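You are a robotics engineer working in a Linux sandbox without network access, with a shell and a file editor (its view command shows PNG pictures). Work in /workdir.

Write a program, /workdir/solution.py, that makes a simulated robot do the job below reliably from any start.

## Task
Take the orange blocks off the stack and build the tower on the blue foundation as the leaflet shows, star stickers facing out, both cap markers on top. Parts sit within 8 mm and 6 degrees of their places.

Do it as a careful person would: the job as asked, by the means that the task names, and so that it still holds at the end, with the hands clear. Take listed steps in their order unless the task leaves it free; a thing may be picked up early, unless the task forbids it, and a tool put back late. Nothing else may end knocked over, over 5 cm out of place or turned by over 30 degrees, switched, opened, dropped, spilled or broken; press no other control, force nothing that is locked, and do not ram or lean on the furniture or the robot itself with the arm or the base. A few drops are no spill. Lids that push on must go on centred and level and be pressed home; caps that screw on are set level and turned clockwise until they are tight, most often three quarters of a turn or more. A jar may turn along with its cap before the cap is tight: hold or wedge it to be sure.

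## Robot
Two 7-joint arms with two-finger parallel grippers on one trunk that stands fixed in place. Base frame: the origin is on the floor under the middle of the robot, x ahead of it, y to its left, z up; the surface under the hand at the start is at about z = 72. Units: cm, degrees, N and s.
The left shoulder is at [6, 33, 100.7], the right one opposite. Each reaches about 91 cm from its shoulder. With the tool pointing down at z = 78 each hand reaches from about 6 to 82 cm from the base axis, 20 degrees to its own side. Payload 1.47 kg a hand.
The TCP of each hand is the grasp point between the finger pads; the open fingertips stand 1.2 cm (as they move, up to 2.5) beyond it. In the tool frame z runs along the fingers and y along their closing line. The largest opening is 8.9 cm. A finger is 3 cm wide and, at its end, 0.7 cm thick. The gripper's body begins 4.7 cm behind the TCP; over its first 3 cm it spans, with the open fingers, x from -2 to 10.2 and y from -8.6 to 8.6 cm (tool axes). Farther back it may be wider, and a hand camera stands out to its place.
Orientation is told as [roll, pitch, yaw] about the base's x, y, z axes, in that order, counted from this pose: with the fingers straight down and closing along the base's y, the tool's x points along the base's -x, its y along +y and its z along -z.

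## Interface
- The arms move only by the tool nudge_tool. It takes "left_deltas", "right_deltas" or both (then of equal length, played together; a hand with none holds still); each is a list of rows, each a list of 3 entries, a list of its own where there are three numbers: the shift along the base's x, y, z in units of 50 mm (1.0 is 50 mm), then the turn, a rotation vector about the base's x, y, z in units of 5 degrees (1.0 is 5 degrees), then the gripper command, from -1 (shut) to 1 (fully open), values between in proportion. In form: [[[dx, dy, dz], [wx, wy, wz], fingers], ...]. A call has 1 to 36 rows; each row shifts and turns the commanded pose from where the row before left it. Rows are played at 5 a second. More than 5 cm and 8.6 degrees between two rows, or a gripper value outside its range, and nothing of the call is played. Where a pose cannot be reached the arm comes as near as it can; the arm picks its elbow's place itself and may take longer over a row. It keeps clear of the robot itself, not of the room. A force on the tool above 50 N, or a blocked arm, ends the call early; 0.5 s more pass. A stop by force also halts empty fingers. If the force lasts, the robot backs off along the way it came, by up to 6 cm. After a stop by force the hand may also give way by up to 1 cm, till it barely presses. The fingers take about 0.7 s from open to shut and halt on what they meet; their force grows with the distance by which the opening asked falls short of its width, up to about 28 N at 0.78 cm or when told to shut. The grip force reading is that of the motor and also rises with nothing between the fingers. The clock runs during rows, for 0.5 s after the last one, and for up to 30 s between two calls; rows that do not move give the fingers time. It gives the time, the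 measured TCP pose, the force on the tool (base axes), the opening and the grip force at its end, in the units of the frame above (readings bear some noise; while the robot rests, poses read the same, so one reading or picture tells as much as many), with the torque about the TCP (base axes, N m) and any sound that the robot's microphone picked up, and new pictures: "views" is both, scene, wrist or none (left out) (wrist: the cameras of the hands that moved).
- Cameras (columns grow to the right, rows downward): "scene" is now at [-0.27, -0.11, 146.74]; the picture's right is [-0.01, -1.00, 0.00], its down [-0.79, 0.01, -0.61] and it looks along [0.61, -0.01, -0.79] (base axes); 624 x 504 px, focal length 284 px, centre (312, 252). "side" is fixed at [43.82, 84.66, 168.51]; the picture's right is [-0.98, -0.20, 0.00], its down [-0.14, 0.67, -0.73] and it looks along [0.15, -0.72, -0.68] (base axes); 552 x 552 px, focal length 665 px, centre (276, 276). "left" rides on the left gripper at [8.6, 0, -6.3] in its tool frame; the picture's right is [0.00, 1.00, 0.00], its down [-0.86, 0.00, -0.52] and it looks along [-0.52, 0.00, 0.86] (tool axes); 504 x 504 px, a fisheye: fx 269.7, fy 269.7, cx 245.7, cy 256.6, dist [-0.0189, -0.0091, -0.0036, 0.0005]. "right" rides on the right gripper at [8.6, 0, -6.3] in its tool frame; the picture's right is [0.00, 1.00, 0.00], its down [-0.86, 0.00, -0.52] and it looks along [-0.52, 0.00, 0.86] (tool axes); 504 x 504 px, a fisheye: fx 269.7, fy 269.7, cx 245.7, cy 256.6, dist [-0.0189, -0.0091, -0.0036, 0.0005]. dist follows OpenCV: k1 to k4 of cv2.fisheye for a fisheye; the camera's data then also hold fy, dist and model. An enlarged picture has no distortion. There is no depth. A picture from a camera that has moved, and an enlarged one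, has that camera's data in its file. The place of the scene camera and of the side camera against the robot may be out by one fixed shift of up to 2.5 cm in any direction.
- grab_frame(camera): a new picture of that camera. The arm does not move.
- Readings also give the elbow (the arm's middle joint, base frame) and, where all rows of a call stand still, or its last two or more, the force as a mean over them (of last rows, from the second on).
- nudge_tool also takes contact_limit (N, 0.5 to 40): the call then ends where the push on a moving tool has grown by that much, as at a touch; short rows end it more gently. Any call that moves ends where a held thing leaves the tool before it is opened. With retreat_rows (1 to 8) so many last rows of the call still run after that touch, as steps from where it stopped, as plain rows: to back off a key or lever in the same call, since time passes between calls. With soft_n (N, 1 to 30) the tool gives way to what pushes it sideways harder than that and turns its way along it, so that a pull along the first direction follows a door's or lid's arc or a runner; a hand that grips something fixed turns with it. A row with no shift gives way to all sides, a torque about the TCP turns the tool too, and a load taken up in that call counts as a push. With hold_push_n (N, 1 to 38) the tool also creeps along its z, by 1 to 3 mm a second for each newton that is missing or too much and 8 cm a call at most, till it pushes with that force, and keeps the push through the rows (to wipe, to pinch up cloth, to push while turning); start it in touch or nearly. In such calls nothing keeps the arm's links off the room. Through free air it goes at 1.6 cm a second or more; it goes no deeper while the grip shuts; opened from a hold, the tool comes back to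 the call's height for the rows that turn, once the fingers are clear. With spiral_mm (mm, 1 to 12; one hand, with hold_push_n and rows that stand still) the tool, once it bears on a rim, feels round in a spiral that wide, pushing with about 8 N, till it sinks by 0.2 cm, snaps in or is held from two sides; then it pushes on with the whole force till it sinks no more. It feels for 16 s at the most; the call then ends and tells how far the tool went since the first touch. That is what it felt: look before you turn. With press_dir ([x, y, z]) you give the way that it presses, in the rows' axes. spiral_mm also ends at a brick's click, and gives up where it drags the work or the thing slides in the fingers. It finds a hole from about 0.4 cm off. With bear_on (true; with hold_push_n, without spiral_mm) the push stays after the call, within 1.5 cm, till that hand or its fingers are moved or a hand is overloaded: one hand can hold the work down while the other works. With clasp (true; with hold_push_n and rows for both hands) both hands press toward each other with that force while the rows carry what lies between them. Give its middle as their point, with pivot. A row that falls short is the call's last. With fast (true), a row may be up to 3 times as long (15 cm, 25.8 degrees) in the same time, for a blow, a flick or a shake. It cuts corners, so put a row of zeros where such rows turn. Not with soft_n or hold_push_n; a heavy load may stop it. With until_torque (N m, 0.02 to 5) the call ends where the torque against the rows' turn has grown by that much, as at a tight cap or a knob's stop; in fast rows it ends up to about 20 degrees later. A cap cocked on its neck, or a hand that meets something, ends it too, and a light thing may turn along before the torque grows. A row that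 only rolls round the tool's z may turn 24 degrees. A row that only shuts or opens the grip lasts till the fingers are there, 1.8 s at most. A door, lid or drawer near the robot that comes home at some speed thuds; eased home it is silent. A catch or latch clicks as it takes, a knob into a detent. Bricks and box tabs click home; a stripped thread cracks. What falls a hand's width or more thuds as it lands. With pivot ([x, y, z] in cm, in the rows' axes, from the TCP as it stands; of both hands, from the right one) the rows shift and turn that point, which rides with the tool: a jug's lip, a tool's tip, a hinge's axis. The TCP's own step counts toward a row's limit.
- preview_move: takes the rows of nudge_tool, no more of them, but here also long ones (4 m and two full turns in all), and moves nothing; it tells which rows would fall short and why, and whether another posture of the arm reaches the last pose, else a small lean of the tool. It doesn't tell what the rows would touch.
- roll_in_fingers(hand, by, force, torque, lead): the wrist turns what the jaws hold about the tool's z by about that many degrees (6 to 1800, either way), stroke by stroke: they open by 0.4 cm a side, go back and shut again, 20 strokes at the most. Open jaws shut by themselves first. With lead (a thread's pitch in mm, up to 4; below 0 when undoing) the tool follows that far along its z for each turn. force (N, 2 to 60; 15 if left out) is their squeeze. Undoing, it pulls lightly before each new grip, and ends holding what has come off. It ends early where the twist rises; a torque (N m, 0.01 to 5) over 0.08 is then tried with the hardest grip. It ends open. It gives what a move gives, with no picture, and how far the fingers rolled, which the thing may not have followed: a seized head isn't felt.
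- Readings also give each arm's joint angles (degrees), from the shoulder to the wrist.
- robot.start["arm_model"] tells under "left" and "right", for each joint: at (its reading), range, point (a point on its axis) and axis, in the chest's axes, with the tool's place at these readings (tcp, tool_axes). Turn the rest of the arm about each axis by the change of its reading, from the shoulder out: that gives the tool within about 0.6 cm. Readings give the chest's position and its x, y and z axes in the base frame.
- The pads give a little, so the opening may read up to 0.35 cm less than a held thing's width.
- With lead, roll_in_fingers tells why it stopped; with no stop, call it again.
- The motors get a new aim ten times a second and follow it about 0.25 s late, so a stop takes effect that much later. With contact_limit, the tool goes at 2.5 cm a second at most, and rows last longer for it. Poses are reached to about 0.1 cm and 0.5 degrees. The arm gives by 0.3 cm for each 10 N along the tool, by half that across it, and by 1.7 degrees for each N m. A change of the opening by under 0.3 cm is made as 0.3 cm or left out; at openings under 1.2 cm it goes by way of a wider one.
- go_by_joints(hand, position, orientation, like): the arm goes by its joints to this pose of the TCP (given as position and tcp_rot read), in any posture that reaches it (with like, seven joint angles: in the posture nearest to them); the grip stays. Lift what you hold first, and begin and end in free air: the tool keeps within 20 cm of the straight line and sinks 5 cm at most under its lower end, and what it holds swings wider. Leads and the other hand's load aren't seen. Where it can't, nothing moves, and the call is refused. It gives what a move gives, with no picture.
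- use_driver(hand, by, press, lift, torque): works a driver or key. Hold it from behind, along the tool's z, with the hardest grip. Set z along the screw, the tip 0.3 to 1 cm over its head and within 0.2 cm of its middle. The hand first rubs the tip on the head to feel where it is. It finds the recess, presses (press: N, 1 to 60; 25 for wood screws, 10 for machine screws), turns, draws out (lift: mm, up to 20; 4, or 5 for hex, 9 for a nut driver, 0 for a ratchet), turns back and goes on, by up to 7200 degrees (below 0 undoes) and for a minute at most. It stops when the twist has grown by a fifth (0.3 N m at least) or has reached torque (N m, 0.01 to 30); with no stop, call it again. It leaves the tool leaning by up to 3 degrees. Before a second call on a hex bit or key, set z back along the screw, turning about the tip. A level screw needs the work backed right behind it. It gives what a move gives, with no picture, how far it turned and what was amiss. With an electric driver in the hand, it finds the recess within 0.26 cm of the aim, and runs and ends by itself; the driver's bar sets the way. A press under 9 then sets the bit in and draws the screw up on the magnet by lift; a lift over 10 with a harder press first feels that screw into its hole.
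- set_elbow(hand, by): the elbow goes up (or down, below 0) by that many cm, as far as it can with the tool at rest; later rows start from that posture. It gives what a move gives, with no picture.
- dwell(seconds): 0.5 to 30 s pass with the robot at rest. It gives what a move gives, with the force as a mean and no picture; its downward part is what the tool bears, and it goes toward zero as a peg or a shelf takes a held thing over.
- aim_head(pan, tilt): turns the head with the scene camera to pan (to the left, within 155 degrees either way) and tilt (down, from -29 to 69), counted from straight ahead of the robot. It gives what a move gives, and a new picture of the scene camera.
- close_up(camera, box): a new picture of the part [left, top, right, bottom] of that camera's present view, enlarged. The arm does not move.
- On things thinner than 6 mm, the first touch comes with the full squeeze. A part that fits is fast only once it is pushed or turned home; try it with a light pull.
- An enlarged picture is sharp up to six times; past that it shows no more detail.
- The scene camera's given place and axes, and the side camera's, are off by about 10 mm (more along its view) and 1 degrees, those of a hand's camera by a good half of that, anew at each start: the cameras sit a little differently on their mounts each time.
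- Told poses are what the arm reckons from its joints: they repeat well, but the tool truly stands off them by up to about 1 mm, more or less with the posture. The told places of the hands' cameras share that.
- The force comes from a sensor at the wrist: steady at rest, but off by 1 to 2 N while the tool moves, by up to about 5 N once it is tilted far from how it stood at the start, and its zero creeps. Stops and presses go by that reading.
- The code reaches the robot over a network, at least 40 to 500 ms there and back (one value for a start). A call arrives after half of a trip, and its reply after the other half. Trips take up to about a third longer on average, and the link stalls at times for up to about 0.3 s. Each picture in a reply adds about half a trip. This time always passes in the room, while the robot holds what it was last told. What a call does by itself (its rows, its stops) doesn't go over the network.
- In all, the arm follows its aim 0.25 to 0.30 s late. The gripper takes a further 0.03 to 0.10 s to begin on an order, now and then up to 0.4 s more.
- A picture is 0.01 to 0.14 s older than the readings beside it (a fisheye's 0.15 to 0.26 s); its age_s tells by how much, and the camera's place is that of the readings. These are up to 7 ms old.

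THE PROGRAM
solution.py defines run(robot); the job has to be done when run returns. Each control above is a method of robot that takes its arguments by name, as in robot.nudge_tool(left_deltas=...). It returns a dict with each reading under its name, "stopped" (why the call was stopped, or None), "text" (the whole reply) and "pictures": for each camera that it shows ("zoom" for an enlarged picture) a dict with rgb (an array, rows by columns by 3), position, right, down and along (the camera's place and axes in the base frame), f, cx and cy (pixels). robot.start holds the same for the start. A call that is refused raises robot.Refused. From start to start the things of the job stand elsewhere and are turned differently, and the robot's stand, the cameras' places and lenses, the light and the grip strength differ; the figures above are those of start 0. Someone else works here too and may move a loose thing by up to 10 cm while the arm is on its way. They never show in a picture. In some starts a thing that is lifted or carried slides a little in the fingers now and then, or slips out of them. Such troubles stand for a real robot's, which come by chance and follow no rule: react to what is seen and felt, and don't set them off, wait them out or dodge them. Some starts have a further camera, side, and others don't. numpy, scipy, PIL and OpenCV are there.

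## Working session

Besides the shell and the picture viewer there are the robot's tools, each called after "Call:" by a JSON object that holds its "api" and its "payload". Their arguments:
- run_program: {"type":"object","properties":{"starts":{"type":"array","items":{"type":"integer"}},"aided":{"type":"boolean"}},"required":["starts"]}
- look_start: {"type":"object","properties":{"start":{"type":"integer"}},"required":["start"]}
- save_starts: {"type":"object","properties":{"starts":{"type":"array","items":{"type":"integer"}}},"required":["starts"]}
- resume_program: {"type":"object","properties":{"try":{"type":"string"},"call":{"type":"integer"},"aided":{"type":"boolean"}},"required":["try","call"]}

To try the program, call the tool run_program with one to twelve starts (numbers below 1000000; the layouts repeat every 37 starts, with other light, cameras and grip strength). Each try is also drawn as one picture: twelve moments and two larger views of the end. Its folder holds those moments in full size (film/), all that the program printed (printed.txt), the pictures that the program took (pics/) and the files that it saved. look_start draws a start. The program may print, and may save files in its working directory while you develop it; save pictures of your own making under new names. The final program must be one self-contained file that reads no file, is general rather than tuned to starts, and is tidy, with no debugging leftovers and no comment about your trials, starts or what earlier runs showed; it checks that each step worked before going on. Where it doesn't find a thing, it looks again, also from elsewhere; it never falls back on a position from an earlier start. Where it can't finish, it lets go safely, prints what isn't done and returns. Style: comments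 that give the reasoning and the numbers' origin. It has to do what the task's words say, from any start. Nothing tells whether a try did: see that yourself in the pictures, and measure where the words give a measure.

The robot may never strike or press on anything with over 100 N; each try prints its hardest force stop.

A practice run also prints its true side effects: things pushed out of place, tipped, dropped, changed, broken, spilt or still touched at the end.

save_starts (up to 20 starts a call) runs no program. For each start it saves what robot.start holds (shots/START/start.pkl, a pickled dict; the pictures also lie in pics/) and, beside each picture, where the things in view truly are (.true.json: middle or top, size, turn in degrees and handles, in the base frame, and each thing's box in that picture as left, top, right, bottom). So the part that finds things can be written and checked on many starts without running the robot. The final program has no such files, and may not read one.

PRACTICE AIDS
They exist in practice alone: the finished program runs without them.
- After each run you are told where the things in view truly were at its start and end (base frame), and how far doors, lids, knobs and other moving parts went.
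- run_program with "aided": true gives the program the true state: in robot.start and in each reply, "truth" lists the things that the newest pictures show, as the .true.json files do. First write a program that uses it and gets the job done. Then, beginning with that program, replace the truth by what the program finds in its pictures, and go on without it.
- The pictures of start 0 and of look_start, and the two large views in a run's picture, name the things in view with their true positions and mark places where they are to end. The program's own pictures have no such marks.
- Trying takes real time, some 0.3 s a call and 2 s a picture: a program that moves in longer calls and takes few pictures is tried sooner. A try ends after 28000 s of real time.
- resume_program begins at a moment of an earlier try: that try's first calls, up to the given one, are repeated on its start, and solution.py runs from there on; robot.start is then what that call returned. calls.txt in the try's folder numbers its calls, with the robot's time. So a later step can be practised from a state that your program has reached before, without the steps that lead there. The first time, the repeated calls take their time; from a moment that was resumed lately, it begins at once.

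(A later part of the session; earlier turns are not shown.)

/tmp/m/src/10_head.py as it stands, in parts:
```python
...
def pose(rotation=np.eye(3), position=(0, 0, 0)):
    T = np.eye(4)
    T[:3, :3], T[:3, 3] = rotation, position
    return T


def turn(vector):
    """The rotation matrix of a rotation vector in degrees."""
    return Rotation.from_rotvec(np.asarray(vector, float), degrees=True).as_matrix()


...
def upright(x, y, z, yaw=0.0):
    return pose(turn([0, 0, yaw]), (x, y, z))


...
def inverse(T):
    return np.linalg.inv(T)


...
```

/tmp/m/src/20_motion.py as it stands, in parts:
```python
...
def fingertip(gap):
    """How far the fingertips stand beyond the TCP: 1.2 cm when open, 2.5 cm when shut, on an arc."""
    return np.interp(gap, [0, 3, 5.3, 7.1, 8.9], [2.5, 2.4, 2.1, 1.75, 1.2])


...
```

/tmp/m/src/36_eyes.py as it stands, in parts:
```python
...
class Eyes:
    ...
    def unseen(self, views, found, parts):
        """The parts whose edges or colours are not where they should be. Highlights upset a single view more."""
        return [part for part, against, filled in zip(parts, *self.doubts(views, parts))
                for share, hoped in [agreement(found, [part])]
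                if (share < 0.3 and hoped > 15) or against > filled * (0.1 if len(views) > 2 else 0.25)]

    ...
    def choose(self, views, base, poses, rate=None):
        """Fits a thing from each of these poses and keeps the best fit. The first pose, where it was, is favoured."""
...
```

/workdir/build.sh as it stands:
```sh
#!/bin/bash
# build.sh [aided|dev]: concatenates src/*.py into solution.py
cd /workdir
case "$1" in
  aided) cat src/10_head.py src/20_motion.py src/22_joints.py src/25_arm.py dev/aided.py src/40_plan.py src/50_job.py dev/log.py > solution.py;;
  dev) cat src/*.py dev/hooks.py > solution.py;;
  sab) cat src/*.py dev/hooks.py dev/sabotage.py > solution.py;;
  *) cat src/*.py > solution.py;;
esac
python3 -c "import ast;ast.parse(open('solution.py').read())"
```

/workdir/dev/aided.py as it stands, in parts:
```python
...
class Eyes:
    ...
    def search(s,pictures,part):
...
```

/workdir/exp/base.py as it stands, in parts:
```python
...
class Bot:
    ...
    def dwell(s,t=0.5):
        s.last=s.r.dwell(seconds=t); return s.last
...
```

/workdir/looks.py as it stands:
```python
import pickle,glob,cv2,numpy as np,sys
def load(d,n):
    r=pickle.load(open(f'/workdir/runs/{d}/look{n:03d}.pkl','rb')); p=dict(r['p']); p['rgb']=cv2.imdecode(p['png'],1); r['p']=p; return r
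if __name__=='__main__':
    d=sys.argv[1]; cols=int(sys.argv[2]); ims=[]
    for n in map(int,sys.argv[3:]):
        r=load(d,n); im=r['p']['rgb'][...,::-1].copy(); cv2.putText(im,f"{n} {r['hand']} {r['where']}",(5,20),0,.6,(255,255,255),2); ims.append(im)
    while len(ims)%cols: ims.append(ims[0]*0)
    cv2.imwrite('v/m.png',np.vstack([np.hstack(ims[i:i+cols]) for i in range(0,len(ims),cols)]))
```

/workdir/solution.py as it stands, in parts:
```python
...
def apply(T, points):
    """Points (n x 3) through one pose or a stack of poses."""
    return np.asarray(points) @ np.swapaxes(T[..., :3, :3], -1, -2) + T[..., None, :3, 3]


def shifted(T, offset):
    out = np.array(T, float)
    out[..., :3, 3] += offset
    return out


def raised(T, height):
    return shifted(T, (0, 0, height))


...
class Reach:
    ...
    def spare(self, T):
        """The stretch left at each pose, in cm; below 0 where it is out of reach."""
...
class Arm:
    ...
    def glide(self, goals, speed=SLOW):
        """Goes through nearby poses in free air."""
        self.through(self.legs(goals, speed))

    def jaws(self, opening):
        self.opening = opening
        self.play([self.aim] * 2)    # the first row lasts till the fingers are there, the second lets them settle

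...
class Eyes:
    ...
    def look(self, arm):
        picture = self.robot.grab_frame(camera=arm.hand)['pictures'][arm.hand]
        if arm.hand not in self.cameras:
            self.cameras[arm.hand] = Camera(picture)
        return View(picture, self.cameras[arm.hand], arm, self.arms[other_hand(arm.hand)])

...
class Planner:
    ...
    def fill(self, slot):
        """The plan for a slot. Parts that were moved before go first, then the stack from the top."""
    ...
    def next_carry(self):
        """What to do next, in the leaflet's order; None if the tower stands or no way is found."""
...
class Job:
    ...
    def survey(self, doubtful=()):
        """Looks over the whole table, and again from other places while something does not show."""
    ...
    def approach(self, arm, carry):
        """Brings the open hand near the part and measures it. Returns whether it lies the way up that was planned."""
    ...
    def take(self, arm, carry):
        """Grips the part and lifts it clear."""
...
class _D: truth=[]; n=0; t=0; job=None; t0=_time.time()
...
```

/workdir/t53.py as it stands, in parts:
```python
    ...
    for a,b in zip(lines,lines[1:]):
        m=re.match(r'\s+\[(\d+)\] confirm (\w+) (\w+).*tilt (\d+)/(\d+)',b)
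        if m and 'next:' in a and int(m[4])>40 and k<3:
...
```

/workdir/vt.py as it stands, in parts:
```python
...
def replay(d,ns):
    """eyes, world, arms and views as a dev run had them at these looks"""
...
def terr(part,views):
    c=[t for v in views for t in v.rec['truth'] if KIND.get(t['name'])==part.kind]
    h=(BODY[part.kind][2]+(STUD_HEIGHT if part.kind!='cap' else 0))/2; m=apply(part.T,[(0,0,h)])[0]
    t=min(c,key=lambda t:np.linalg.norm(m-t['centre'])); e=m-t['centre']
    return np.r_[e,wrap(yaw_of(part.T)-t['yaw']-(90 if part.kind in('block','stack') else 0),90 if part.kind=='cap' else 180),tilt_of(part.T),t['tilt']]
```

```bash
cd /workdir && cat vt.py && cat dev/hooks.py && cat t60.py && cat mkres.py && cat dev/sabotage.py
```

```text
"""offline vision test helpers"""
import os,glob,pickle,sys,time,types
for f in sorted(glob.glob('/workdir/src/*.py')):
    if f.split('/')[-1]<'50': exec(compile(open(f).read(),f,'exec'))
from looks import load
KIND={'practice block':'block','starred practice block':'block','cap marker':'cap','foundation plate':'foundation','stack plate':'stack','leaflet':'leaflet'}
def true_pose(t,like=None):
    k=KIND[t['name']]; yaw=t['yaw']+(90 if k in('block','stack','leaflet') else 0)
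    if like is not None: yaw=yaw_of(like)+wrap(yaw-yaw_of(like),90 if k=='cap' else 180)
    return upright(t['centre'][0],t['centre'][1],t['centre'][2]-t['size'][2]/2,yaw)
START=pickle.load(open('/workdir/shots/0/start.pkl','rb'))
REACH={h:Reach(START,h) for h in HANDS}
def fake_arms(r):
    A={}
    for h in HANDS:
        d=r.get('arms',{}).get(h) or (dict(T=r['T'],gap=r['gap'],angles=None,held=None,load=None) if h==r['hand'] else dict(T=upright(0,0,300),gap=8.9,angles=None,held=None,load=None))
        if d['angles'] is None: d['angles']=np.array([0,-60,0,170,0,0,0.])
        A[h]=types.SimpleNamespace(hand=h,reach=REACH[h],**d)
    return A[r['hand']],A[HANDS[r['hand']=='left']]
def view_of(r,cams):
    h=r['hand']
    if h not in cams: cams[h]=Camera(r['p'])
    v=View(r['p'],cams[h],*fake_arms(r)); v.rec=r; v.hand=h; return v
PAL=np.array([(128,128,128),(255,160,0),(0,80,255),(160,0,255),(255,0,0),(0,0,0),(255,255,150),(0,90,0)],np.uint8)
def save(ims,cols,name='v/m.png'):
    ims=list(ims)
    while len(ims)%cols: ims.append(ims[0]*0)
    cv2.imwrite('/workdir/'+name,np.vstack([np.hstack(ims[i:i+cols]) for i in range(0,len(ims),cols)])[...,::-1])
def true_world(recs):
    w=World(); seen={}
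    for r in recs:
        for t in r['truth']: seen[(t['name'],tuple(t['centre']))]=t
    for t in seen.values():
        k=KIND[t['name']]; q=Part(k,true_pose(t,np.eye(4)),t['name'].startswith('star')); w.parts.append(q)
        if k in('foundation','stack'): setattr(w,k,q)
        if k in('foundation','stack'): q.T[2,3]=72
        q.true=q.T.copy()
    return w
def draw(v,found,S=1,gamma=.7):
    im=cv2.resize(np.uint8(255*(v.rgb/255)**gamma),None,fx=S,fy=S,interpolation=cv2.INTER_CUBIC)
    for view,part,m in found:
        if view is v:
            miss=misses(v,part,m)[0]/m['pixel_size']
            for k,e in zip(m,miss):
                c=(255,0,255) if k['trust']==0 else (255,0,0) if abs(e)>1.5 else (0,255,255) if k['alike'] else (0,255,0)
                cv2.circle(im,tuple(np.int32(((k['pixel']+.5)*S-.5)*16)),12*S//1,c,-1,cv2.LINE_AA,4)
    return im
def err(A,B):
    E=inverse(B)@A; return np.r_[E[:3,3],turn_vector(E[:3,:3])]
np.set_printoptions(precision=2,suppress=True,linewidth=170)
def rec_world(r):
    """the world as the aided run knew it at this look, corrected by the look's truth; the held part at its true place"""
    w=World()
    for k,T,s in r['parts']:
        q=Part(k,T.copy(),s); w.parts.append(q)
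        if k in('foundation','stack'): setattr(w,k,q)
    for h,a in r.get('arms',{}).items():
        if a['load'] is not None: w.parts[a['load']].T=a['T']@a['held']; w.held=w.parts[a['load']]
    for q in w.parts:
        c=[t for t in r['truth'] if KIND[t['name']]==q.kind and t['tilt']<2 and np.linalg.norm(true_pose(t)[:3,3]-q.T[:3,3])<2.5]
        if c: q.T=true_pose(c[0],q.T)
        if q.kind in('foundation','stack'): q.T[2,3]=72
        q.true=q.T.copy(); q.known=bool(c)
    return w
def cams_for(d):
    M=pickle.load(open('/workdir/v/'+os.environ.get('MOUNTS','mounts')+'.pkl','rb'))[d]; cams={}
    for n in (1,6):
        r=load(d,n); cams[r['hand']]=Camera(r['p']); cams[r['hand']].mount=M[r['hand']]
    return cams

class FakeEyes(Eyes):
    def __init__(s,w=None,cams=None):
        Eyes.__init__(s,None,w or World(),{}); s.cameras=cams if cams is not None else {}
def overlay(v,parts):
    im=np.uint8(255*(v.rgb/255)**.8).copy()
    for p in parts:
        if p.kind=='leaflet': continue
        for q in outline(v,p,parts)[1]: cv2.circle(im,tuple(np.int32(q*16)),14,(0,255,255) if not(p.kind in GRIPS and p.astray()) else (0,255,0),-1,cv2.LINE_AA,4)
    return im

def replay(d,ns):
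    """eyes, world, arms and views as a dev run had them at these looks"""
    recs=[load(d,n) for n in ns]; r=recs[0]; w=World()
    for k,T,s in r['parts']:
        q=Part(k,T.copy(),s); w.parts.append(q)
        if k in('foundation','stack'): setattr(w,k,q)
    for q,p,h in zip(w.parts,r['plates'],r['handled']): q.plate=None if p is None else w.parts[p]; q.handled=h
    E=FakeEyes(w); E.calibrated=True
    if w.parts: w.note_walls()
    for q in recs:
        if q['hand'] not in E.cameras: E.cameras[q['hand']]=Camera(q['p']); E.cameras[q['hand']].mount=q['mounts'][q['hand']]
    views=[view_of(q,E.cameras) for q in recs]
    E.arms={a.hand:a for a in fake_arms(r)}
    for a in E.arms.values(): a.load=None if a.load is None else w.parts[a.load]
    if len(views)==2: views[1].slack*=5
    return E,w,views
def terr(part,views):
    c=[t for v in views for t in v.rec['truth'] if KIND.get(t['name'])==part.kind]
    h=(BODY[part.kind][2]+(STUD_HEIGHT if part.kind!='cap' else 0))/2; m=apply(part.T,[(0,0,h)])[0]
    t=min(c,key=lambda t:np.linalg.norm(m-t['centre'])); e=m-t['centre']
    return np.r_[e,wrap(yaw_of(part.T)-t['yaw']-(90 if part.kind in('block','stack') else 0),90 if part.kind=='cap' else 180),tilt_of(part.T),t['tilt']]


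# ================================================================ dev hooks (never in the final file)
import json as _json, pickle as _pickle, time as _time, inspect as _inspect
_KIND={'practice block':'block','starred practice block':'block','cap marker':'cap','foundation plate':'foundation','stack plate':'stack','leaflet':'leaflet'}
class _D: truth=[]; n=0; t=0; job=None; t0=_time.time()
class Logged:
    def __init__(s,robot):
        s.r=robot; s.start=robot.start; s.Refused=robot.Refused; s.f=open('log.jsonl','w'); s.n=0
    def __getattr__(s,name):
        def call(**k):
            try: r=getattr(s.r,name)(**k)
            except s.Refused as e:
                print('   refused',name,str(e)[:200]); raise
            s.n+=1; s.last=r; _D.t=r.get('t',_D.t)
            if r.get('truth') and name=='grab_frame': _D.truth=r['truth']
            rec={a:b for a,b in r.items() if a not in('pictures','text','truth')}
            rec['extra']=[x for x in r['text'].split('\n') if not x.startswith(('left_','right_','t:','chest','head'))]
            rec['truth']=[(t['name'],t['centre'],t['yaw'],t['tilt']) for t in r.get('truth') or []]
            s.f.write(_json.dumps(dict(n=s.n,call=name,args=k,reply=rec),default=lambda o:np.asarray(o).tolist())+'\n'); s.f.flush()
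            return r
        return call
_look=Eyes.look
def _look2(s,arm):
    v=_look(s,arm); r=s.robot.last; p=dict(r['pictures'][arm.hand]); _D.n+=1
    p['png']=cv2.imencode('.png',p.pop('rgb'))[1]; W=s.world.parts
    rec=dict(p=p,T=arm.T,gap=arm.gap,hand=arm.hand,truth=r.get('truth') or [],where='/'.join(f.function for f in _inspect.stack()[1:3]),call=s.robot.n,
             parts=[(q.kind,q.T.copy(),q.starred) for q in W],plates=[W.index(q.plate) if q.plate in W else None for q in W],handled=[q.handled for q in W],
             mounts={h:c.mount for h,c in s.cameras.items()},
             arms={h:dict(T=a.T,gap=a.gap,angles=a.angles,held=a.held,load=W.index(a.load) if a.load in W else None) for h,a in s.arms.items()})
    _pickle.dump(rec,open(f'look{_D.n:03d}.pkl','wb')); v.truth=rec['truth']; return v
Eyes.look=_look2
def _err(part,views):
    c=[t for v in views for t in v.truth if _KIND.get(t['name'])==part.kind]
    if not c or part.kind=='leaflet': return 'n/a'
    h=(BODY[part.kind][2]+(STUD_HEIGHT if part.kind!='cap' else 0))/2; m=apply(part.T,[(0,0,h)])[0]
    t=min(c,key=lambda t:np.linalg.norm(m-t['centre'])); e=m-t['centre']
    dy=wrap(yaw_of(part.T)-t['yaw']-(90 if part.kind in('block','stack') else 0),90 if part.kind=='cap' else 180)
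    return f"err {e[0]:.2f} {e[1]:.2f} {e[2]:.2f} yaw {dy:.1f} tilt {tilt_of(part.T):.0f}/{t['tilt']}"+(' BIG' if np.linalg.norm(e[:2 if part.kind=='foundation' else 3])>0.5 else '')
def _wrap(cls,name,after):
    f=getattr(cls,name)
    def g(s,*a,**k):
        t=_time.process_time(); r=f(s,*a,**k); after(s,r,_time.process_time()-t,*a,**k); return r
    setattr(cls,name,g)
_wrap(Eyes,'choose',lambda s,r,*a:setattr(s,'last',r))
def _agree(s,part): return '%.2f/%d'%agreement(s.last,[part])+(' grp %.2f'%agreement(s.last,s.world.group(part.plate or part))[0])
_wrap(Eyes,'confirm',lambda s,r,dt,views,part:print(f'   [{_D.n}] confirm',part.kind,'ok' if r else 'FAILED',_err(part,views),_agree(s,part),f'{dt:.1f}s'))
_wrap(Eyes,'check_grip',lambda s,r,dt,views,arm,*a:print(f'   [{_D.n}] grip','ok' if r else 'FAILED',_err(arm.load,views),_agree(s,arm.load),'gap',arm.gap,f'{dt:.1f}s'))
def _rev(s,r,dt,views,*a):
    print(f'   [{_D.n}] review, missing',[p.kind for p in r],f'{dt:.1f}s')
    for p in s.world.parts:
        e=_err(p,views)
        if 'BIG' in e or p.kind=='foundation' or (p.kind in GRIPS and p.astray()): print('      ',p.kind,p.T[:3,3].round(1),e,'on',p.plate and p.plate.kind,'astray' if p.astray() else '',turn_vector(p.T[:3,:3]).round(0) if p.astray() else '')
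_wrap(Eyes,'review',_rev)
def _plan(s,c,dt):
    if c is None: print('next: nothing',f'{dt:.1f}s'); return
    if c.spot is None: print(f"t={_D.t:.0f} call {_D.job.eyes.robot.n} next: SHOVE {c.hand} {c.part.kind}",c.part.middle().round(1),c.shift.round(1),to_coordinates(c.part.T@c.grip['T']).round(),f'{dt:.1f}s'); return
    print(f"t={_D.t:.0f} call {_D.job.eyes.robot.n} next: {c.hand} {c.part.kind}{'*'*c.part.starred} {c.part.T[:3,3].round(1)} lean {c.grip['lean']:.0f} w {c.grip['width']} tip {c.spot.tip} ->",c.spot.slot.name if c.spot.slot else ('rest',c.spot.seated()[:3,3].round(1),round(tilt_of(c.spot.seated()))),f'{dt:.1f}s')
_wrap(Planner,'next_carry',_plan)
_wrap(Job,'__init__',lambda s,*a:setattr(_D,'job',s))
_wrap(Arm,'feel',lambda s,r,dt,goals,f:r and print('      touch',round(s.T[2,3]-goals[-1][2,3],2),'above goal;',r[:60]))
def _verdict(robot):
    """the tower by the truth"""
    T={}
    for cam in('left','right','scene'):
        for t in robot.grab_frame(camera=cam).get('truth') or []: T[(t['name'],tuple(t['centre']))]=t
    T=list(T.values()); F=[t for t in T if t['name'].startswith('found')]
    if not F: return
    F=upright(*F[0]['centre'][:2],TABLE,wrap(F[0]['yaw']+90,180)-90); out=[]
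    for slot in sum(tower_steps(),[]):
        P=F@slot.T; h=(BODY[slot.kind][2]+(STUD_HEIGHT if slot.kind!='cap' else 0))/2; m=apply(P,[(0,0,h)])[0]
        c=[t for t in T if _KIND[t['name']]==slot.kind and t['name'].startswith('star')==slot.starred]
        out.append(min([np.linalg.norm(m-t['centre']) for t in c]+[99]))
    st=[bool(np.dot((np.cos(np.radians(t['yaw'])),np.sin(np.radians(t['yaw']))),np.subtract(t['centre'][:2],F[:2,3]))>4) for t in T if t['name'].startswith('star')]
    print('verdict',np.round(out,2).tolist(),st)
_run=run
def run(robot):
    with open('out.txt','w',buffering=1) as f, contextlib.redirect_stdout(f):
        try:
            robot=Logged(robot); _run(robot); print('done t',round(_D.t),'real',round(_time.time()-_D.t0),'looks',_D.n); _verdict(robot)
        except Exception:
            import traceback; print(traceback.format_exc())
    print('\n'.join(l[:160] for l in open('out.txt').read().split('\n') if any(w in l for w in('Looking','Stopping','done','Error','nowhere','verdict','stands')) and 'sabot' not in l)[-600:])
import json,sys,numpy as np
# t60.py RUN a b : tool and tilted parts by call
L=[json.loads(l) for l in open(f'runs/{sys.argv[1]}/log.jsonl')]
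for r in L[int(sys.argv[2])-1:int(sys.argv[3])]:
    q=r['reply']; hs=[k.split('_')[0] for k in r['args'] if k.endswith('deltas')] or ([r['args']['hand']] if 'hand' in r['args'] else [])
    if not hs: continue
    h=hs[0]; print(r['n'],h[0],r['call'][:5],len(r['args'].get(h+'_deltas',[])),np.round(q[h+'_position'],1).tolist(),np.round(q[h+'_tcp_rot']).tolist(),'F',q[h+'_contact_force'],'g',q[h+'_finger_gap'],[(t[1],t[2],t[3]) for t in q['truth'] if t[3]>2 and 'leaf' not in t[0]],(q['stopped'] or '')[:40])
"""mkres.py RUN LOOK: appends a resume hook (world as at that look) to a dev build"""
import sys,pickle,base64,subprocess
from looks import load
d,n=sys.argv[1],int(sys.argv[2]); r=load(d,n); st=pickle.load(open(f"shots/{int(d.split('start')[1])%37}/start.pkl",'rb'))
data=dict(parts=[(k,T.tolist(),s) for k,T,s in r['parts']],plates=r['plates'],handled=r['handled'],mounts={h:m.tolist() for h,m in r['mounts'].items()},
          start={k:st[k] for k in('arm_model','chest axes','chest position')})
subprocess.run(['./build.sh','dev'])
open('solution.py','a').write(f'''
_R={data!r}
_init=Job.__init__
def _init2(s,robot):
    robot.start={{**_R['start'],**robot.dwell(seconds=0.5)}}; _init(s,robot); w=s.world
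    w.parts=[Part(k,np.array(T),st) for k,T,st in _R['parts']]
    for q,p,h in zip(w.parts,_R['plates'],_R['handled']):
        q.plate=None if p is None else w.parts[p]; q.handled=h
        if q.kind in('stack','foundation'): setattr(w,q.kind,q); w.surveyed[q]=q.T
    for h,a in s.arms.items(): s.eyes.look(a); s.eyes.cameras[h].mount=np.array(_R['mounts'][h])
    s.eyes.calibrated=True; w.note_walls(); s.planner.recount()
Job.__init__=_init2
def _build(s):
    for k in range({int(sys.argv[3]) if len(sys.argv)>3 else 5}):
        c=s.planner.next_carry()
        if c is None: break
        s.carry_out(c)
        if not any(p.kind in GRIPS and p.astray() for p in s.world.parts): break
Job.build=_build
''')
print('call',r['call']-1)

# ---- sabotage: lets go of some blocks over the gap between the plates
_bring=Job.bring
class _S: rng=None; done=set(); n=0
def _bring2(s,arm,carry,spot):
    if _S.rng is None: _S.rng=np.random.default_rng(int(abs(s.world.foundation.T[0,3])*1000))
    kind=carry.part.kind
    if spot.slot and carry.part not in _S.done and spot.slot.name[5] in '345' and _S.n<3:
        _S.done.add(carry.part)
        if _S.rng.uniform()<0.65:
            hover,hull,obstacles=s.planner.errand(carry,arm.held,spot)
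            path=arm.reach.route(arm.angles,arm.aim,hover,hull,obstacles,1.6,1.5)
            if path is not None:
                length,at=measured(path); ds=np.linspace(0,length,200); mid=(to_poses(at(ds))@arm.held)[:,:3,3]
                def out(plate):
                    p=apply(inverse(plate.T),mid)[:,:2]; return np.linalg.norm(np.maximum(abs(p)-np.array(BODY[plate.kind][:2])/2,0),axis=1)
                a,b=out(s.world.stack),out(s.world.foundation); want=_S.rng.uniform(-1,4)
                k=np.argmax((a>want)|(b<6)) if want>0 else max(np.argmax((a>0)|(b<6))-6,1)
                if k>0:
                    arm.follow(at(np.linspace(0,ds[k],40)),STEADY); _S.n+=1
                    print(f'SABOTAGE {kind} at',carry.part.T[:3,3].round(1),f'after {ds[k]:.0f}'); arm.load=None; arm.jaws(carry.hold['opening'])
                    raise Trouble('sabotage')
    return _bring(s,arm,carry,spot)
Job.bring=_bring2
```

```bash
cd /workdir && for s in 446 453 455 451; do echo == $s; cut -c1-200 runs/026_start$s/out.txt | grep -n -i -E "rough|swung|lean|Looking|drop" | tail -22; done
```

```text
== 446
3:t=45 call 23 next: right block [44.  25.5 85.2] lean 12 w 5.3 tip 0 -> step 2, block 4 2.0s
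9:t=105 call 40 next: left block [64.3 22.7 85.2] lean 30 w 5.3 tip 0 -> step 2, block 3 0.4s
15:t=148 call 58 next: left block [45.3 35.6 85.2] lean 0 w 5.3 tip 0 -> step 2, block 2 0.4s
21:t=188 call 76 next: left block [65.7 32.9 85.2] lean 0 w 5.3 tip 0 -> step 2, block 1 0.3s
29:t=271 call 117 next: right block [44.  25.3 75. ] lean 12 w 5.3 tip 0 -> step 3, block 2 2.1s
32:Looking again, as sabotage.
41:t=438 call 183 next: left block [36.7  6.4 77.1] lean 45 w 5.3 tip 0.0 -> ('rest', array([65.3, -2.4, 72. ]), 0) 1.0s
46:Looking again, as the block does not stand as it should.
50:t=538 call 222 next: right block [67.7  3.9 77. ] lean -85 w 5.3 tip 0.0 -> ('rest', array([65.3, -2.3, 72. ]), 0) 0.9s
55:Looking again, as the block does not stand as it should.
64:t=728 call 293 next: left block [56.9  5.5 76.9] lean -85 w 5.3 tip 0.0 -> ('rest', array([65.3, -2.3, 72. ]), 0) 1.2s
69:Looking again, as the block does not stand as it should.
73:t=829 call 332 next: left block [64.3 22.6 75. ] lean 0 w 5.3 tip 0 -> step 3, block 1 2.4s
76:Looking again, as sabotage.
81:t=923 call 366 next: right block [ 21.3 -10.1  78.5] lean 45 w 5.3 tip 0.0 -> ('rest', array([ 53.3, -46.3,  72. ]), 0) 0.7s
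89:t=1035 call 406 next: right block [ 53.6 -46.2  72. ] lean 0 w 5.3 tip 0 -> step 3, block 2 1.6s
95:t=1091 call 422 next: left block [65.7 33.  75. ] lean 0 w 5.3 tip 0 -> step 3, block 1 1.3s
98:Looking again, as sabotage.
103:t=1162 call 458 next: right block [55.7 -0.6 78.8] lean 0 w 5.3 tip 0 -> step 3, block 1 0.2s
112:t=1265 call 498 next: right block [45.3 35.7 75. ] lean 30 w 5.3 tip 0 -> step 4, block 2 1.0s
== 453
14:t=145 call 67 next: left block [42.5 38.8 85.2] lean 0 w 5.3 tip 0 -> step 2, block 4 1.5s
20:t=199 call 84 next: left block [63.  40.3 85.2] lean 0 w 5.3 tip 0 -> step 2, block 3 0.5s
26:t=238 call 101 next: left block [41.6 48.7 85.2] lean 0 w 5.3 tip 0 -> step 2, block 2 0.5s
32:t=274 call 118 next: left block [62.1 50.5 85.2] lean 0 w 5.3 tip 0 -> step 2, block 1 0.4s
40:t=351 call 158 next: left block [42.5 38.1 75. ] lean 0 w 5.3 tip 0 -> step 3, block 2 2.1s
43:Looking again, as sabotage.
47:t=421 call 192 next: right block [39.7 21.8 82.6] lean 45 w 5.3 tip 0.0 -> ('rest', array([68.1, -4. , 72. ]), 0) 7.4s
55:Looking again, as the block does not sit down.
60:t=555 call 252 next: right block [66.6 -4.7 72. ] lean 0 w 5.3 tip 0 -> step 3, block 2 1.8s
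66:t=608 call 268 next: left block [41.6 48.8 75. ] lean 0 w 5.3 tip 0 -> step 3, block 1 0.5s
69:Looking again, as sabotage.
73:t=677 call 304 next: right block [41.  23.3 85.3] lean 0 w 5.3 tip 0 -> step 3, block 1 0.2s
81:t=769 call 344 next: left block [63.1 40.  75. ] lean 0 w 5.3 tip 0 -> step 4, block 2 0.9s
84:Looking again, as sabotage.
88:t=839 call 378 next: left block [57.  23.4 80.7] lean 85 w 5.3 tip 0.0 -> ('rest', array([68.1, 12. , 72. ]), 0) 0.5s
93:Looking again, as the block does not stand as it should.
96:t=946 call 417 next: left block [68.  16.8 72. ] lean 0 w 5.3 tip 0 -> step 4, block 2 0.7s
102:t=1003 call 435 next: left block [62.2 50.7 75. ] lean 0 w 5.3 tip 0 -> step 4, block 1 0.3s
110:t=1086 call 476 next: left block* [43.5 28.5 75. ] lean 0 w 5.3 tip 0 -> step 5, front starred block 0.9s
116:t=1138 call 493 next: left block* [64.  30.3 75. ] lean 0 w 5.3 tip 0 -> step 5, back starred block 0.3s
124:t=1217 call 533 next: right cap [ 41.9 -46.8  72. ] lean 0 w 0.8 tip 0 -> step 6, front cap 1.0s
130:t=1260 call 549 next: right cap [ 63.7 -16.6  72. ] lean 20 w 0.8 tip 0 -> step 6, back cap 0.2s
== 455
3:t=37 call 22 next: left block [68.3 36.  85.2] lean 20 w 5.3 tip 0 -> step 2, block 1 1.9s
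9:t=89 call 39 next: left block [48.1 32.  85.2] lean 0 w 5.3 tip 0 -> step 2, block 2 0.4s
15:t=123 call 56 next: left block [46.1 42.1 85.2] lean 0 w 5.3 tip 0 -> step 2, block 3 0.4s
21:t=158 call 74 next: left block [66.3 46.1 85.2] lean 0 w 5.3 tip 0 -> step 2, block 4 0.3s
29:t=225 call 115 next: right block [48.2 31.9 75. ] lean 30 w 5.3 tip 0 -> step 3, block 1 1.5s
35:t=266 call 131 next: left block [68.5 35.9 75. ] lean 12 w 5.3 tip 0 -> step 3, block 2 0.4s
38:Looking again, as sabotage.
42:t=325 call 167 next: right block [63.   7.  74.7] lean 0 w 5.3 tip 0 -> step 3, block 2 0.2s
44:Looking again, as the grip on a block failed.
48:t=390 call 199 next: right block [62.6  7.9 84.9] lean 40 w 4.300000000000001 tip 0.0 -> ('rest', array([34.7, 10.7, 77. ]), 90) 0.6s
54:t=478 call 234 next: left block [34.5 11.7 77.1] lean 72 w 5.3 tip 0.0 -> ('rest', array([34.7,  5.6, 72. ]), 0) 0.2s
56:Looking again, as the block does not show where it should.
60:t=536 call 262 next: right block [41.4 11.5 77.1] lean -85 w 5.3 tip 0.0 -> ('rest', array([38.7,  5.6, 72. ]), 0) 0.3s
65:Looking again, as the block does not show where it should.
69:t=623 call 301 next: right block [41.3 11.  77.1] lean 72 w 5.3 tip 0.0 -> ('rest', array([38.7,  5.6, 72. ]), 0) 0.2s
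76:t=715 call 340 next: left block [38.7  5.8 72. ] lean 12 w 5.3 tip 0 -> step 3, block 2 0.3s
84:t=804 call 380 next: left block [46.1 42.1 75. ] lean 0 w 5.3 tip 0 -> step 4, block 2 0.8s
90:t=850 call 397 next: left block [66.3 46.1 75. ] lean 0 w 5.3 tip 0 -> step 4, block 1 0.3s
93:Looking again, as sabotage.
== 451
3:t=44 call 22 next: left block [41.4 37.8 85.2] lean 0 w 5.3 tip 0 -> step 2, block 4 2.0s
9:t=102 call 39 next: left block [61.7 40.7 85.2] lean 0 w 5.3 tip 0 -> step 2, block 3 0.4s
15:t=141 call 56 next: left block [39.6 47.8 85.2] lean 0 w 5.3 tip 0 -> step 2, block 2 0.3s
21:t=178 call 73 next: left block [60.2 50.9 85.2] lean 0 w 5.3 tip 0 -> step 2, block 1 0.3s
29:t=257 call 113 next: left block [41.3 37.8 75. ] lean 0 w 5.3 tip 0 -> step 3, block 1 1.5s
32:Looking again, as sabotage.
36:t=337 call 147 next: left block [48.2 18.5 88.9] lean 85 w 5.3 tip 0.0 -> ('rest', array([65.7,  9.9, 72. ]), 0) 7.6s
37:Looking again, as the left hand has no free path.
41:t=407 call 171 next: left block [48.2 18.5 88.9] lean 85 w 5.3 tip 0.0 -> ('rest', array([65.7,  9.9, 72. ]), 0) 7.0s
42:Looking again, as the left hand has no free path.
46:t=476 call 195 next: left block [48.2 18.5 88.9] lean -85 w 5.3 tip 0.0 -> ('rest', array([65.7,  9.9, 72. ]), 0) 7.5s
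47:Looking again, as the left hand has no free path.
51:t=544 call 219 next: left block [48.2 18.5 88.9] lean 85 w 5.3 tip 0.0 -> ('rest', array([65.7,  9.9, 72. ]), 0) 6.9s
52:Looking again, as the left hand has no free path.
56:t=614 call 243 next: left block [48.2 18.5 88.9] lean -85 w 5.3 tip 0.0 -> ('rest', array([65.7,  9.9, 72. ]), 0) 7.1s
57:Looking again, as the left hand has no free path.
61:t=683 call 267 next: left block [48.2 18.5 88.9] lean 85 w 5.3 tip 0.0 -> ('rest', array([65.7,  9.9, 72. ]), 0) 7.5s
62:Looking again, as the left hand has no free path.
66:t=757 call 291 next: left block [48.2 18.5 88.9] lean -85 w 5.3 tip 0.0 -> ('rest', array([65.7,  9.9, 72. ]), 0) 7.8s
67:Looking again, as the left hand has no free path.
```

```bash
cd /workdir && cp -r src v/src_ctx12a && ls runs | sed 's/_start.*//' | uniq -c | tail -8 && cat > t70.py <<'EOF'
"""first grip checks of rough block carries: old and new candidates"""
import re,glob,sys
from vt import *
for d in sorted(glob.glob('runs/02[3-6]_start*')):
    try: L=open(d+'/out.txt').read().split('\n')
    except Exception: continue
    for i,l in enumerate(L):
        m=re.match(r't=.* next: (\w+) block\*? \[.*\] lean (-?\d+) w 5.3 .*rest.*',l)
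        if not m or abs(int(m[2]))<40: continue
        g=next((x for x in L[i+1:i+6] if '] grip' in x or 'next:' in x),None)
        if not g or 'next:' in g: continue
        n=int(re.search(r'\[(\d+)\]',g)[1]); name=d.split('/')[1]
        out=[]
        for angles in ((12,-12,24,-24,36,-36),[a for a in range(-72,73,12) if a]):
            E,w,views=replay(name,[n-1,n]); views[1].slack*=8/5
            arm=E.arms[m[1]]
            if arm.load is None: break
            arm.swung=True; part=arm.load; part.T=arm.T@arm.held
            tips=arm.T@upright(0,0,fingertip(arm.gap)); t=time.time()
            sw=[tips@pose(turn([0,a,0]))@inverse(tips)@part.T for a in angles]
            found=E.choose(views,part,[part.T]+sw); ok=not E.unseen(views,found,[part]); e=terr(part,views)
            out.append(f"{'ok  ' if ok else 'FAIL'} d {np.linalg.norm(e[:3]):4.1f} tilt {e[4]:3.0f}/{e[5]:3.0f} {time.time()-t:.1f}s")
        print(name,n,'lean',m[2],' | '.join(out),flush=True)
EOF
OMP_NUM_THREADS=1 timeout 550 python3 t70.py
```

```text
     12 019
     12 020
     12 021
      8 022
     12 023
     12 024
      1 025
     11 026
024_start432 106 lean 45 ok   d  0.2 tilt  35/ 34 1.5s | ok   d  0.2 tilt  35/ 34 2.7s
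024_start433 94 lean 45 ok   d  0.1 tilt   1/  1 1.4s | ok   d  0.1 tilt   1/  1 2.4s
024_start435 94 lean -45 ok   d  0.1 tilt   4/  4 2.2s | ok   d  0.1 tilt   4/  4 3.6s
024_start439 58 lean -45 ok   d  0.1 tilt   9/ 10 1.5s | ok   d  0.1 tilt   9/ 10 2.0s
024_start439 270 lean 85 ok   d  0.2 tilt  22/ 22 1.7s | ok   d  0.2 tilt  22/ 22 3.2s
024_start439 326 lean -85 ok   d  0.1 tilt   4/  5 1.6s | ok   d  0.1 tilt   4/  5 3.0s
024_start440 50 lean 45 ok   d  0.2 tilt   0/  0 1.0s | ok   d  0.2 tilt   0/  0 2.4s
024_start440 124 lean 85 ok   d  0.1 tilt  29/ 31 1.6s | ok   d  0.1 tilt  29/ 31 2.8s
024_start441 194 lean -45 ok   d  0.2 tilt   4/  4 1.9s | ok   d  0.2 tilt   4/  4 3.2s
024_start443 38 lean 45 ok   d  0.1 tilt   3/  2 1.2s | ok   d  0.1 tilt   3/  2 2.3s
025_start438 18 lean 72 ok   d  0.2 tilt  24/ 23 1.5s | ok   d  0.2 tilt  24/ 23 2.8s
026_start444 110 lean 72 ok   d  0.1 tilt  34/ 34 1.9s | ok   d  0.1 tilt  34/ 34 3.5s
026_start445 90 lean -45 ok   d  0.2 tilt   5/  5 2.5s | ok   d  0.2 tilt   5/  5 2.8s
026_start445 152 lean 45 ok   d  0.3 tilt   9/ 10 1.5s | ok   d  0.3 tilt   9/ 10 3.4s
026_start446 72 lean 45 ok   d  0.2 tilt  31/ 32 1.8s | ok   d  0.3 tilt  33/ 32 3.2s
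026_start446 88 lean -85 ok   d  0.2 tilt  51/ 53 1.9s | ok   d  0.2 tilt  51/ 53 3.4s
026_start446 116 lean -85 ok   d  1.1 tilt  37/ 63 1.7s | ok   d  0.2 tilt  62/ 63 3.1s
026_start446 144 lean 45 ok   d  0.0 tilt  33/ 32 1.6s | ok   d  0.0 tilt  33/ 32 2.7s
026_start448 128 lean 45 ok   d  0.5 tilt   0/  2 1.3s | ok   d  0.5 tilt   0/  2 2.7s
026_start448 162 lean 45 ok   d  0.2 tilt  11/  5 1.5s | ok   d  0.2 tilt  11/  5 2.9s
026_start449 76 lean 45 ok   d  0.1 tilt   5/  4 1.3s | ok   d  0.1 tilt   5/  4 2.3s
026_start449 122 lean 45 ok   d  0.1 tilt   2/  1 1.0s | ok   d  0.1 tilt   2/  1 2.0s
026_start449 178 lean 45 ok   d  0.2 tilt   3/  4 1.3s | ok   d  0.2 tilt   3/  4 2.7s
026_start450 72 lean 50 ok   d  0.1 tilt  26/ 26 1.4s | ok   d  0.1 tilt  27/ 26 2.4s
026_start450 142 lean 72 ok   d  0.2 tilt   7/  7 1.3s | ok   d  0.2 tilt   7/  7 2.6s
026_start453 80 lean 45 ok   d  0.0 tilt  34/ 34 1.6s | ok   d  0.1 tilt  35/ 34 3.0s
026_start453 152 lean 85 ok   d  0.9 tilt  45/ 73 1.8s | ok   d  0.1 tilt  71/ 73 3.2s
026_start455 102 lean -85 ok   d  2.0 tilt  27/ 68 1.5s | ok   d  0.1 tilt  68/ 68 2.8s
026_start455 118 lean 72 ok   d  0.1 tilt  30/ 31 1.7s | ok   d  0.1 tilt  30/ 31 3.2s
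```

```bash
cd /workdir && ./build.sh dev && cat >> solution.py <<'EOF'

def _build(s):
    s.survey()
    c=s.planner.next_carry(); arm=s.arms[c.hand]; rb=s.eyes.robot
    s.approach(arm,c); s.take(arm,c)
    T0=arm.aim
    up=shifted(T0,(0,0,14)); up[0,3]=min(up[0,3],50)
    arm.glide([raised(T0,10),up],2.0)
    def rep(tag):
        s.eyes.look(arm); tr=rb.last['truth']; r=rb.last
        t=min([t for t in tr if 'block' in t['name']],key=lambda t:np.linalg.norm(np.subtract(t['centre'],arm.T[:3,3])))
        print('EXP',tag,'gap',r[f'{arm.hand}_finger_gap'],'gf',r[f'{arm.hand}_gripper_force'],'tilt',t['tilt'],'rel',np.round(apply(inverse(arm.T),[t['centre']])[0],2),'d',round(np.linalg.norm(np.subtract(t['centre'],apply(arm.T,[(0,0,2.1)])[0])),2),'F',r[f'{arm.hand}_contact_force'],'Tq',r[f'{arm.hand}_torque'])
    rep('lifted')
    lean=arm.aim@pose(turn([0,50,0]))
    lean2=arm.aim@pose(turn([0,-50,0]))
    lean=max((lean,lean2),key=lambda P:arm.reach.spare(P))
    arm.glide([lean],1.5); rep('leaned')
    g=arm.gap
    for short in (0.5,0.4,0.3,0.2,0.1,0.0):
        arm.jaws(g-short); rep(f'ease {short}')
        arm.jaws(0); rep('   shut')
        if abs(_D.truth and min([t for t in _D.truth if 'block' in t['name']],key=lambda t:np.linalg.norm(np.subtract(t['centre'],arm.T[:3,3])))['tilt'])<8: break
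    arm.glide([up],1.5); rep('back')
    arm.jaws(g-short); rep('ease'); arm.jaws(0); rep('shut')
    arm.glide([raised(T0,10),T0],2.0)
Job.build=_build
EOF
```

```text
(no output)
```

Call:
{"api": "run_program", "payload": {"starts": [456,457,458], "aided": true}}

```text
start 456: the program ran to its end; ended at 99 s after 37 calls; force stops 0; side effects: none; picture: runs/027_start456/film.png
truly, at the start (base frame, cm): foundation plate middle [67.8, -5.1, 74.8], turned 175.0 degrees; practice block middle [52.6, 30.5, 91.5], turned -84.0 degrees; practice block middle [73.1, 32.5, 91.5], turned -84.0 degrees; practice block middle [51.5, 40.7, 91.5], turned -84.0 degrees; practice block middle [72.1, 42.8, 91.5], turned -84.0 degrees; practice block middle [52.6, 30.5, 81.3], turned -84.0 degrees; practice block middle [73.1, 32.5, 81.3], turned -84.0 degrees; practice block middle [51.5, 40.7, 81.3], turned -84.0 degrees; starred practice block middle [53.6, 20.2, 81.3], turned -84.0 degrees; starred practice block middle [74.1, 22.3, 81.3], turned -84.0 degrees; cap marker middle [46.9, -30.4, 76.7], turned -137.0 degrees; cap marker middle [60.9, -36.7, 76.7], turned 89.0 degrees
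truly, at the end (base frame, cm): foundation plate middle [67.8, -5.1, 74.8], turned 175.0 degrees; practice block middle [52.6, 30.5, 91.5], turned -84.0 degrees; practice block middle [73.1, 32.5, 91.5], turned -84.0 degrees; practice block middle [51.5, 40.6, 91.5], turned -84.0 degrees; practice block middle [46.9, 59.9, 77.0], turned 102.0 degrees; practice block middle [52.6, 30.5, 81.3], turned -84.0 degrees; practice block middle [73.1, 32.5, 81.3], turned -84.0 degrees; practice block middle [51.5, 40.7, 81.3], turned -84.0 degrees; practice block middle [72.1, 42.8, 81.3], turned -84.0 degrees; starred practice block middle [53.6, 20.2, 81.3], turned -84.0 degrees; starred practice block middle [74.1, 22.3, 81.3], turned -84.0 degrees; cap marker middle [46.9, -30.4, 76.7], turned -137.0 degrees; cap marker middle [60.9, -36.7, 76.7], turned 89.0 degrees
Not done: step 2, block 1; step 2, block 2; step 2, block 3; step 2, block 4; step 3, block 1; step 3, block 2; step 4, block 1; step 4, block 2; step 5, back s
    robot=Logged(robot); _run(robot); print('done t',round(_D.t),'real',round(_time.time()-_D.t0),'looks',_D.n); _verdict(robot)
KeyError: 'left_finger_gap'

start 457: the program ran to its end; ended at 106 s after 36 calls; force stops 0; side effects: none; picture: runs/027_start457/film.png
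truly, at the start (base frame, cm): foundation plate middle [45.5, -31.9, 74.8], turned 84.0 degrees; practice block middle [53.1, 22.1, 91.5], turned -89.0 degrees; practice block middle [73.8, 22.4, 91.5], turned -89.0 degrees; practice block middle [53.0, 32.4, 91.5], turned -89.0 degrees; practice block middle [73.6, 32.7, 91.5], turned -89.0 degrees; practice block middle [53.1, 22.1, 81.3], turned -89.0 degrees; practice block middle [73.8, 22.4, 81.3], turned -89.0 degrees; practice block middle [53.0, 32.4, 81.3], turned -89.0 degrees; starred practice block middle [53.3, 11.8, 81.3], turned -89.0 degrees; starred practice block middle [73.9, 12.1, 81.3], turned -89.0 degrees; cap marker middle [49.2, -66.0, 76.7], turned 126.0 degrees; cap marker middle [79.3, -28.2, 76.7], turned -23.0 degrees
truly, at the end (base frame, cm): foundation plate middle [45.5, -31.9, 74.8], turned 84.0 degrees; practice block middle [53.1, 22.1, 91.5], turned -89.0 degrees; practice block middle [73.8, 22.4, 91.5], turned -89.0 degrees; practice block middle [53.0, 32.4, 91.5], turned -89.0 degrees; practice block middle [73.6, 32.7, 91.5], turned -89.0 degrees; practice block middle [53.1, 22.1, 81.3], turned -89.0 degrees; practice block middle [73.8, 22.4, 81.3], turned -89.0 degrees; practice block middle [53.0, 32.4, 81.3], turned -89.0 degrees; practice block middle [73.6, 32.7, 81.3], turned -89.0 degrees; starred practice block middle [53.3, 11.8, 81.3], turned -89.0 degrees; starred practice block middle [73.9, 12.1, 81.3], turned -89.0 degrees; cap marker middle [49.2, -66.0, 76.7], turned 126.0 degrees; cap marker middle [53.2, -28.0, 80.9], turned -21.0 degrees
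Not done: step 2, block 1; step 2, block 2; step 2, block 3; step 2, block 4; step 3, block 1; step 3, block 2; step 4, block 1; step 4, block 2; step 5, back s
    robot=Logged(robot); _run(robot); print('done t',round(_D.t),'real',round(_time.time()-_D.t0),'looks',_D.n); _verdict(robot)
KeyError: 'right_finger_gap'

start 458: the program ran to its end; ended at 102 s after 36 calls; force stops 0; side effects: none; picture: runs/027_start458/film.png
truly, at the start (base frame, cm): foundation plate middle [69.8, -13.3, 74.8], turned -163.0 degrees; practice block middle [46.6, 34.0, 91.5], turned -91.0 degrees; practice block middle [67.2, 33.6, 91.5], turned -91.0 degrees; practice block middle [46.8, 44.3, 91.5], turned -91.0 degrees; practice block middle [67.4, 43.9, 91.5], turned -91.0 degrees; practice block middle [46.6, 34.0, 81.3], turned -91.0 degrees; practice block middle [67.2, 33.6, 81.3], turned -91.0 degrees; practice block middle [46.8, 44.3, 81.3], turned -91.0 degrees; practice block middle [67.4, 43.9, 81.3], turned -91.0 degrees; starred practice block middle [46.4, 23.7, 81.3], turned -91.0 degrees; starred practice block middle [67.0, 23.3, 81.3], turned -91.0 degrees; cap marker middle [41.3, -46.1, 76.7], turned -4.0 degrees; cap marker middle [65.6, -49.0, 76.7], turned -28.0 degrees
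truly, at the end (base frame, cm): foundation plate middle [69.8, -13.3, 74.8], turned -163.0 degrees; practice block middle [45.0, 32.5, 94.0], turned -91.0 degrees; practice block middle [67.2, 33.6, 91.5], turned -91.0 degrees; practice block middle [46.8, 44.3, 91.5], turned -91.0 degrees; practice block middle [67.4, 43.9, 91.5], turned -91.0 degrees; practice block middle [46.6, 34.0, 81.3], turned -91.0 degrees; practice block middle [67.2, 33.6, 81.3], turned -91.0 degrees; practice block middle [46.8, 44.3, 81.3], turned -91.0 degrees; practice block middle [67.4, 43.9, 81.3], turned -91.0 degrees; starred practice block middle [46.4, 23.7, 81.3], turned -91.0 degrees; starred practice block middle [67.0, 23.3, 81.3], turned -91.0 degrees; cap marker middle [41.3, -46.1, 76.7], turned -4.0 degrees; cap marker middle [65.6, -49.0, 76.7], turned -28.0 degrees
Not done: step 2, block 1; step 2, block 2; step 2, block 3; step 2, block 4; step 3, block 1; step 3, block 2; step 4, block 1; step 4, block 2; step 5, back s
    robot=Logged(robot); _run(robot); print('done t',round(_D.t),'real',round(_time.time()-_D.t0),'looks',_D.n); _verdict(robot)
KeyError: 'right_finger_gap'
```

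```bash
cd /workdir && python3 - <<'EOF'
s=open('solution.py').read()
s=s.replace("s.eyes.look(arm); tr=rb.last['truth']; r=rb.last","s.eyes.look(arm); tr=rb.last['truth']; r=rb.dwell(seconds=0.5)")
s=s.replace("c=s.planner.next_carry(); arm=s.arms[c.hand]; rb","c=s.planner.fill(s.planner.slots[0])[1]; arm=s.arms[c.hand]; rb")
open('solution.py','w').write(s)
EOF
```

```text
(no output)
```

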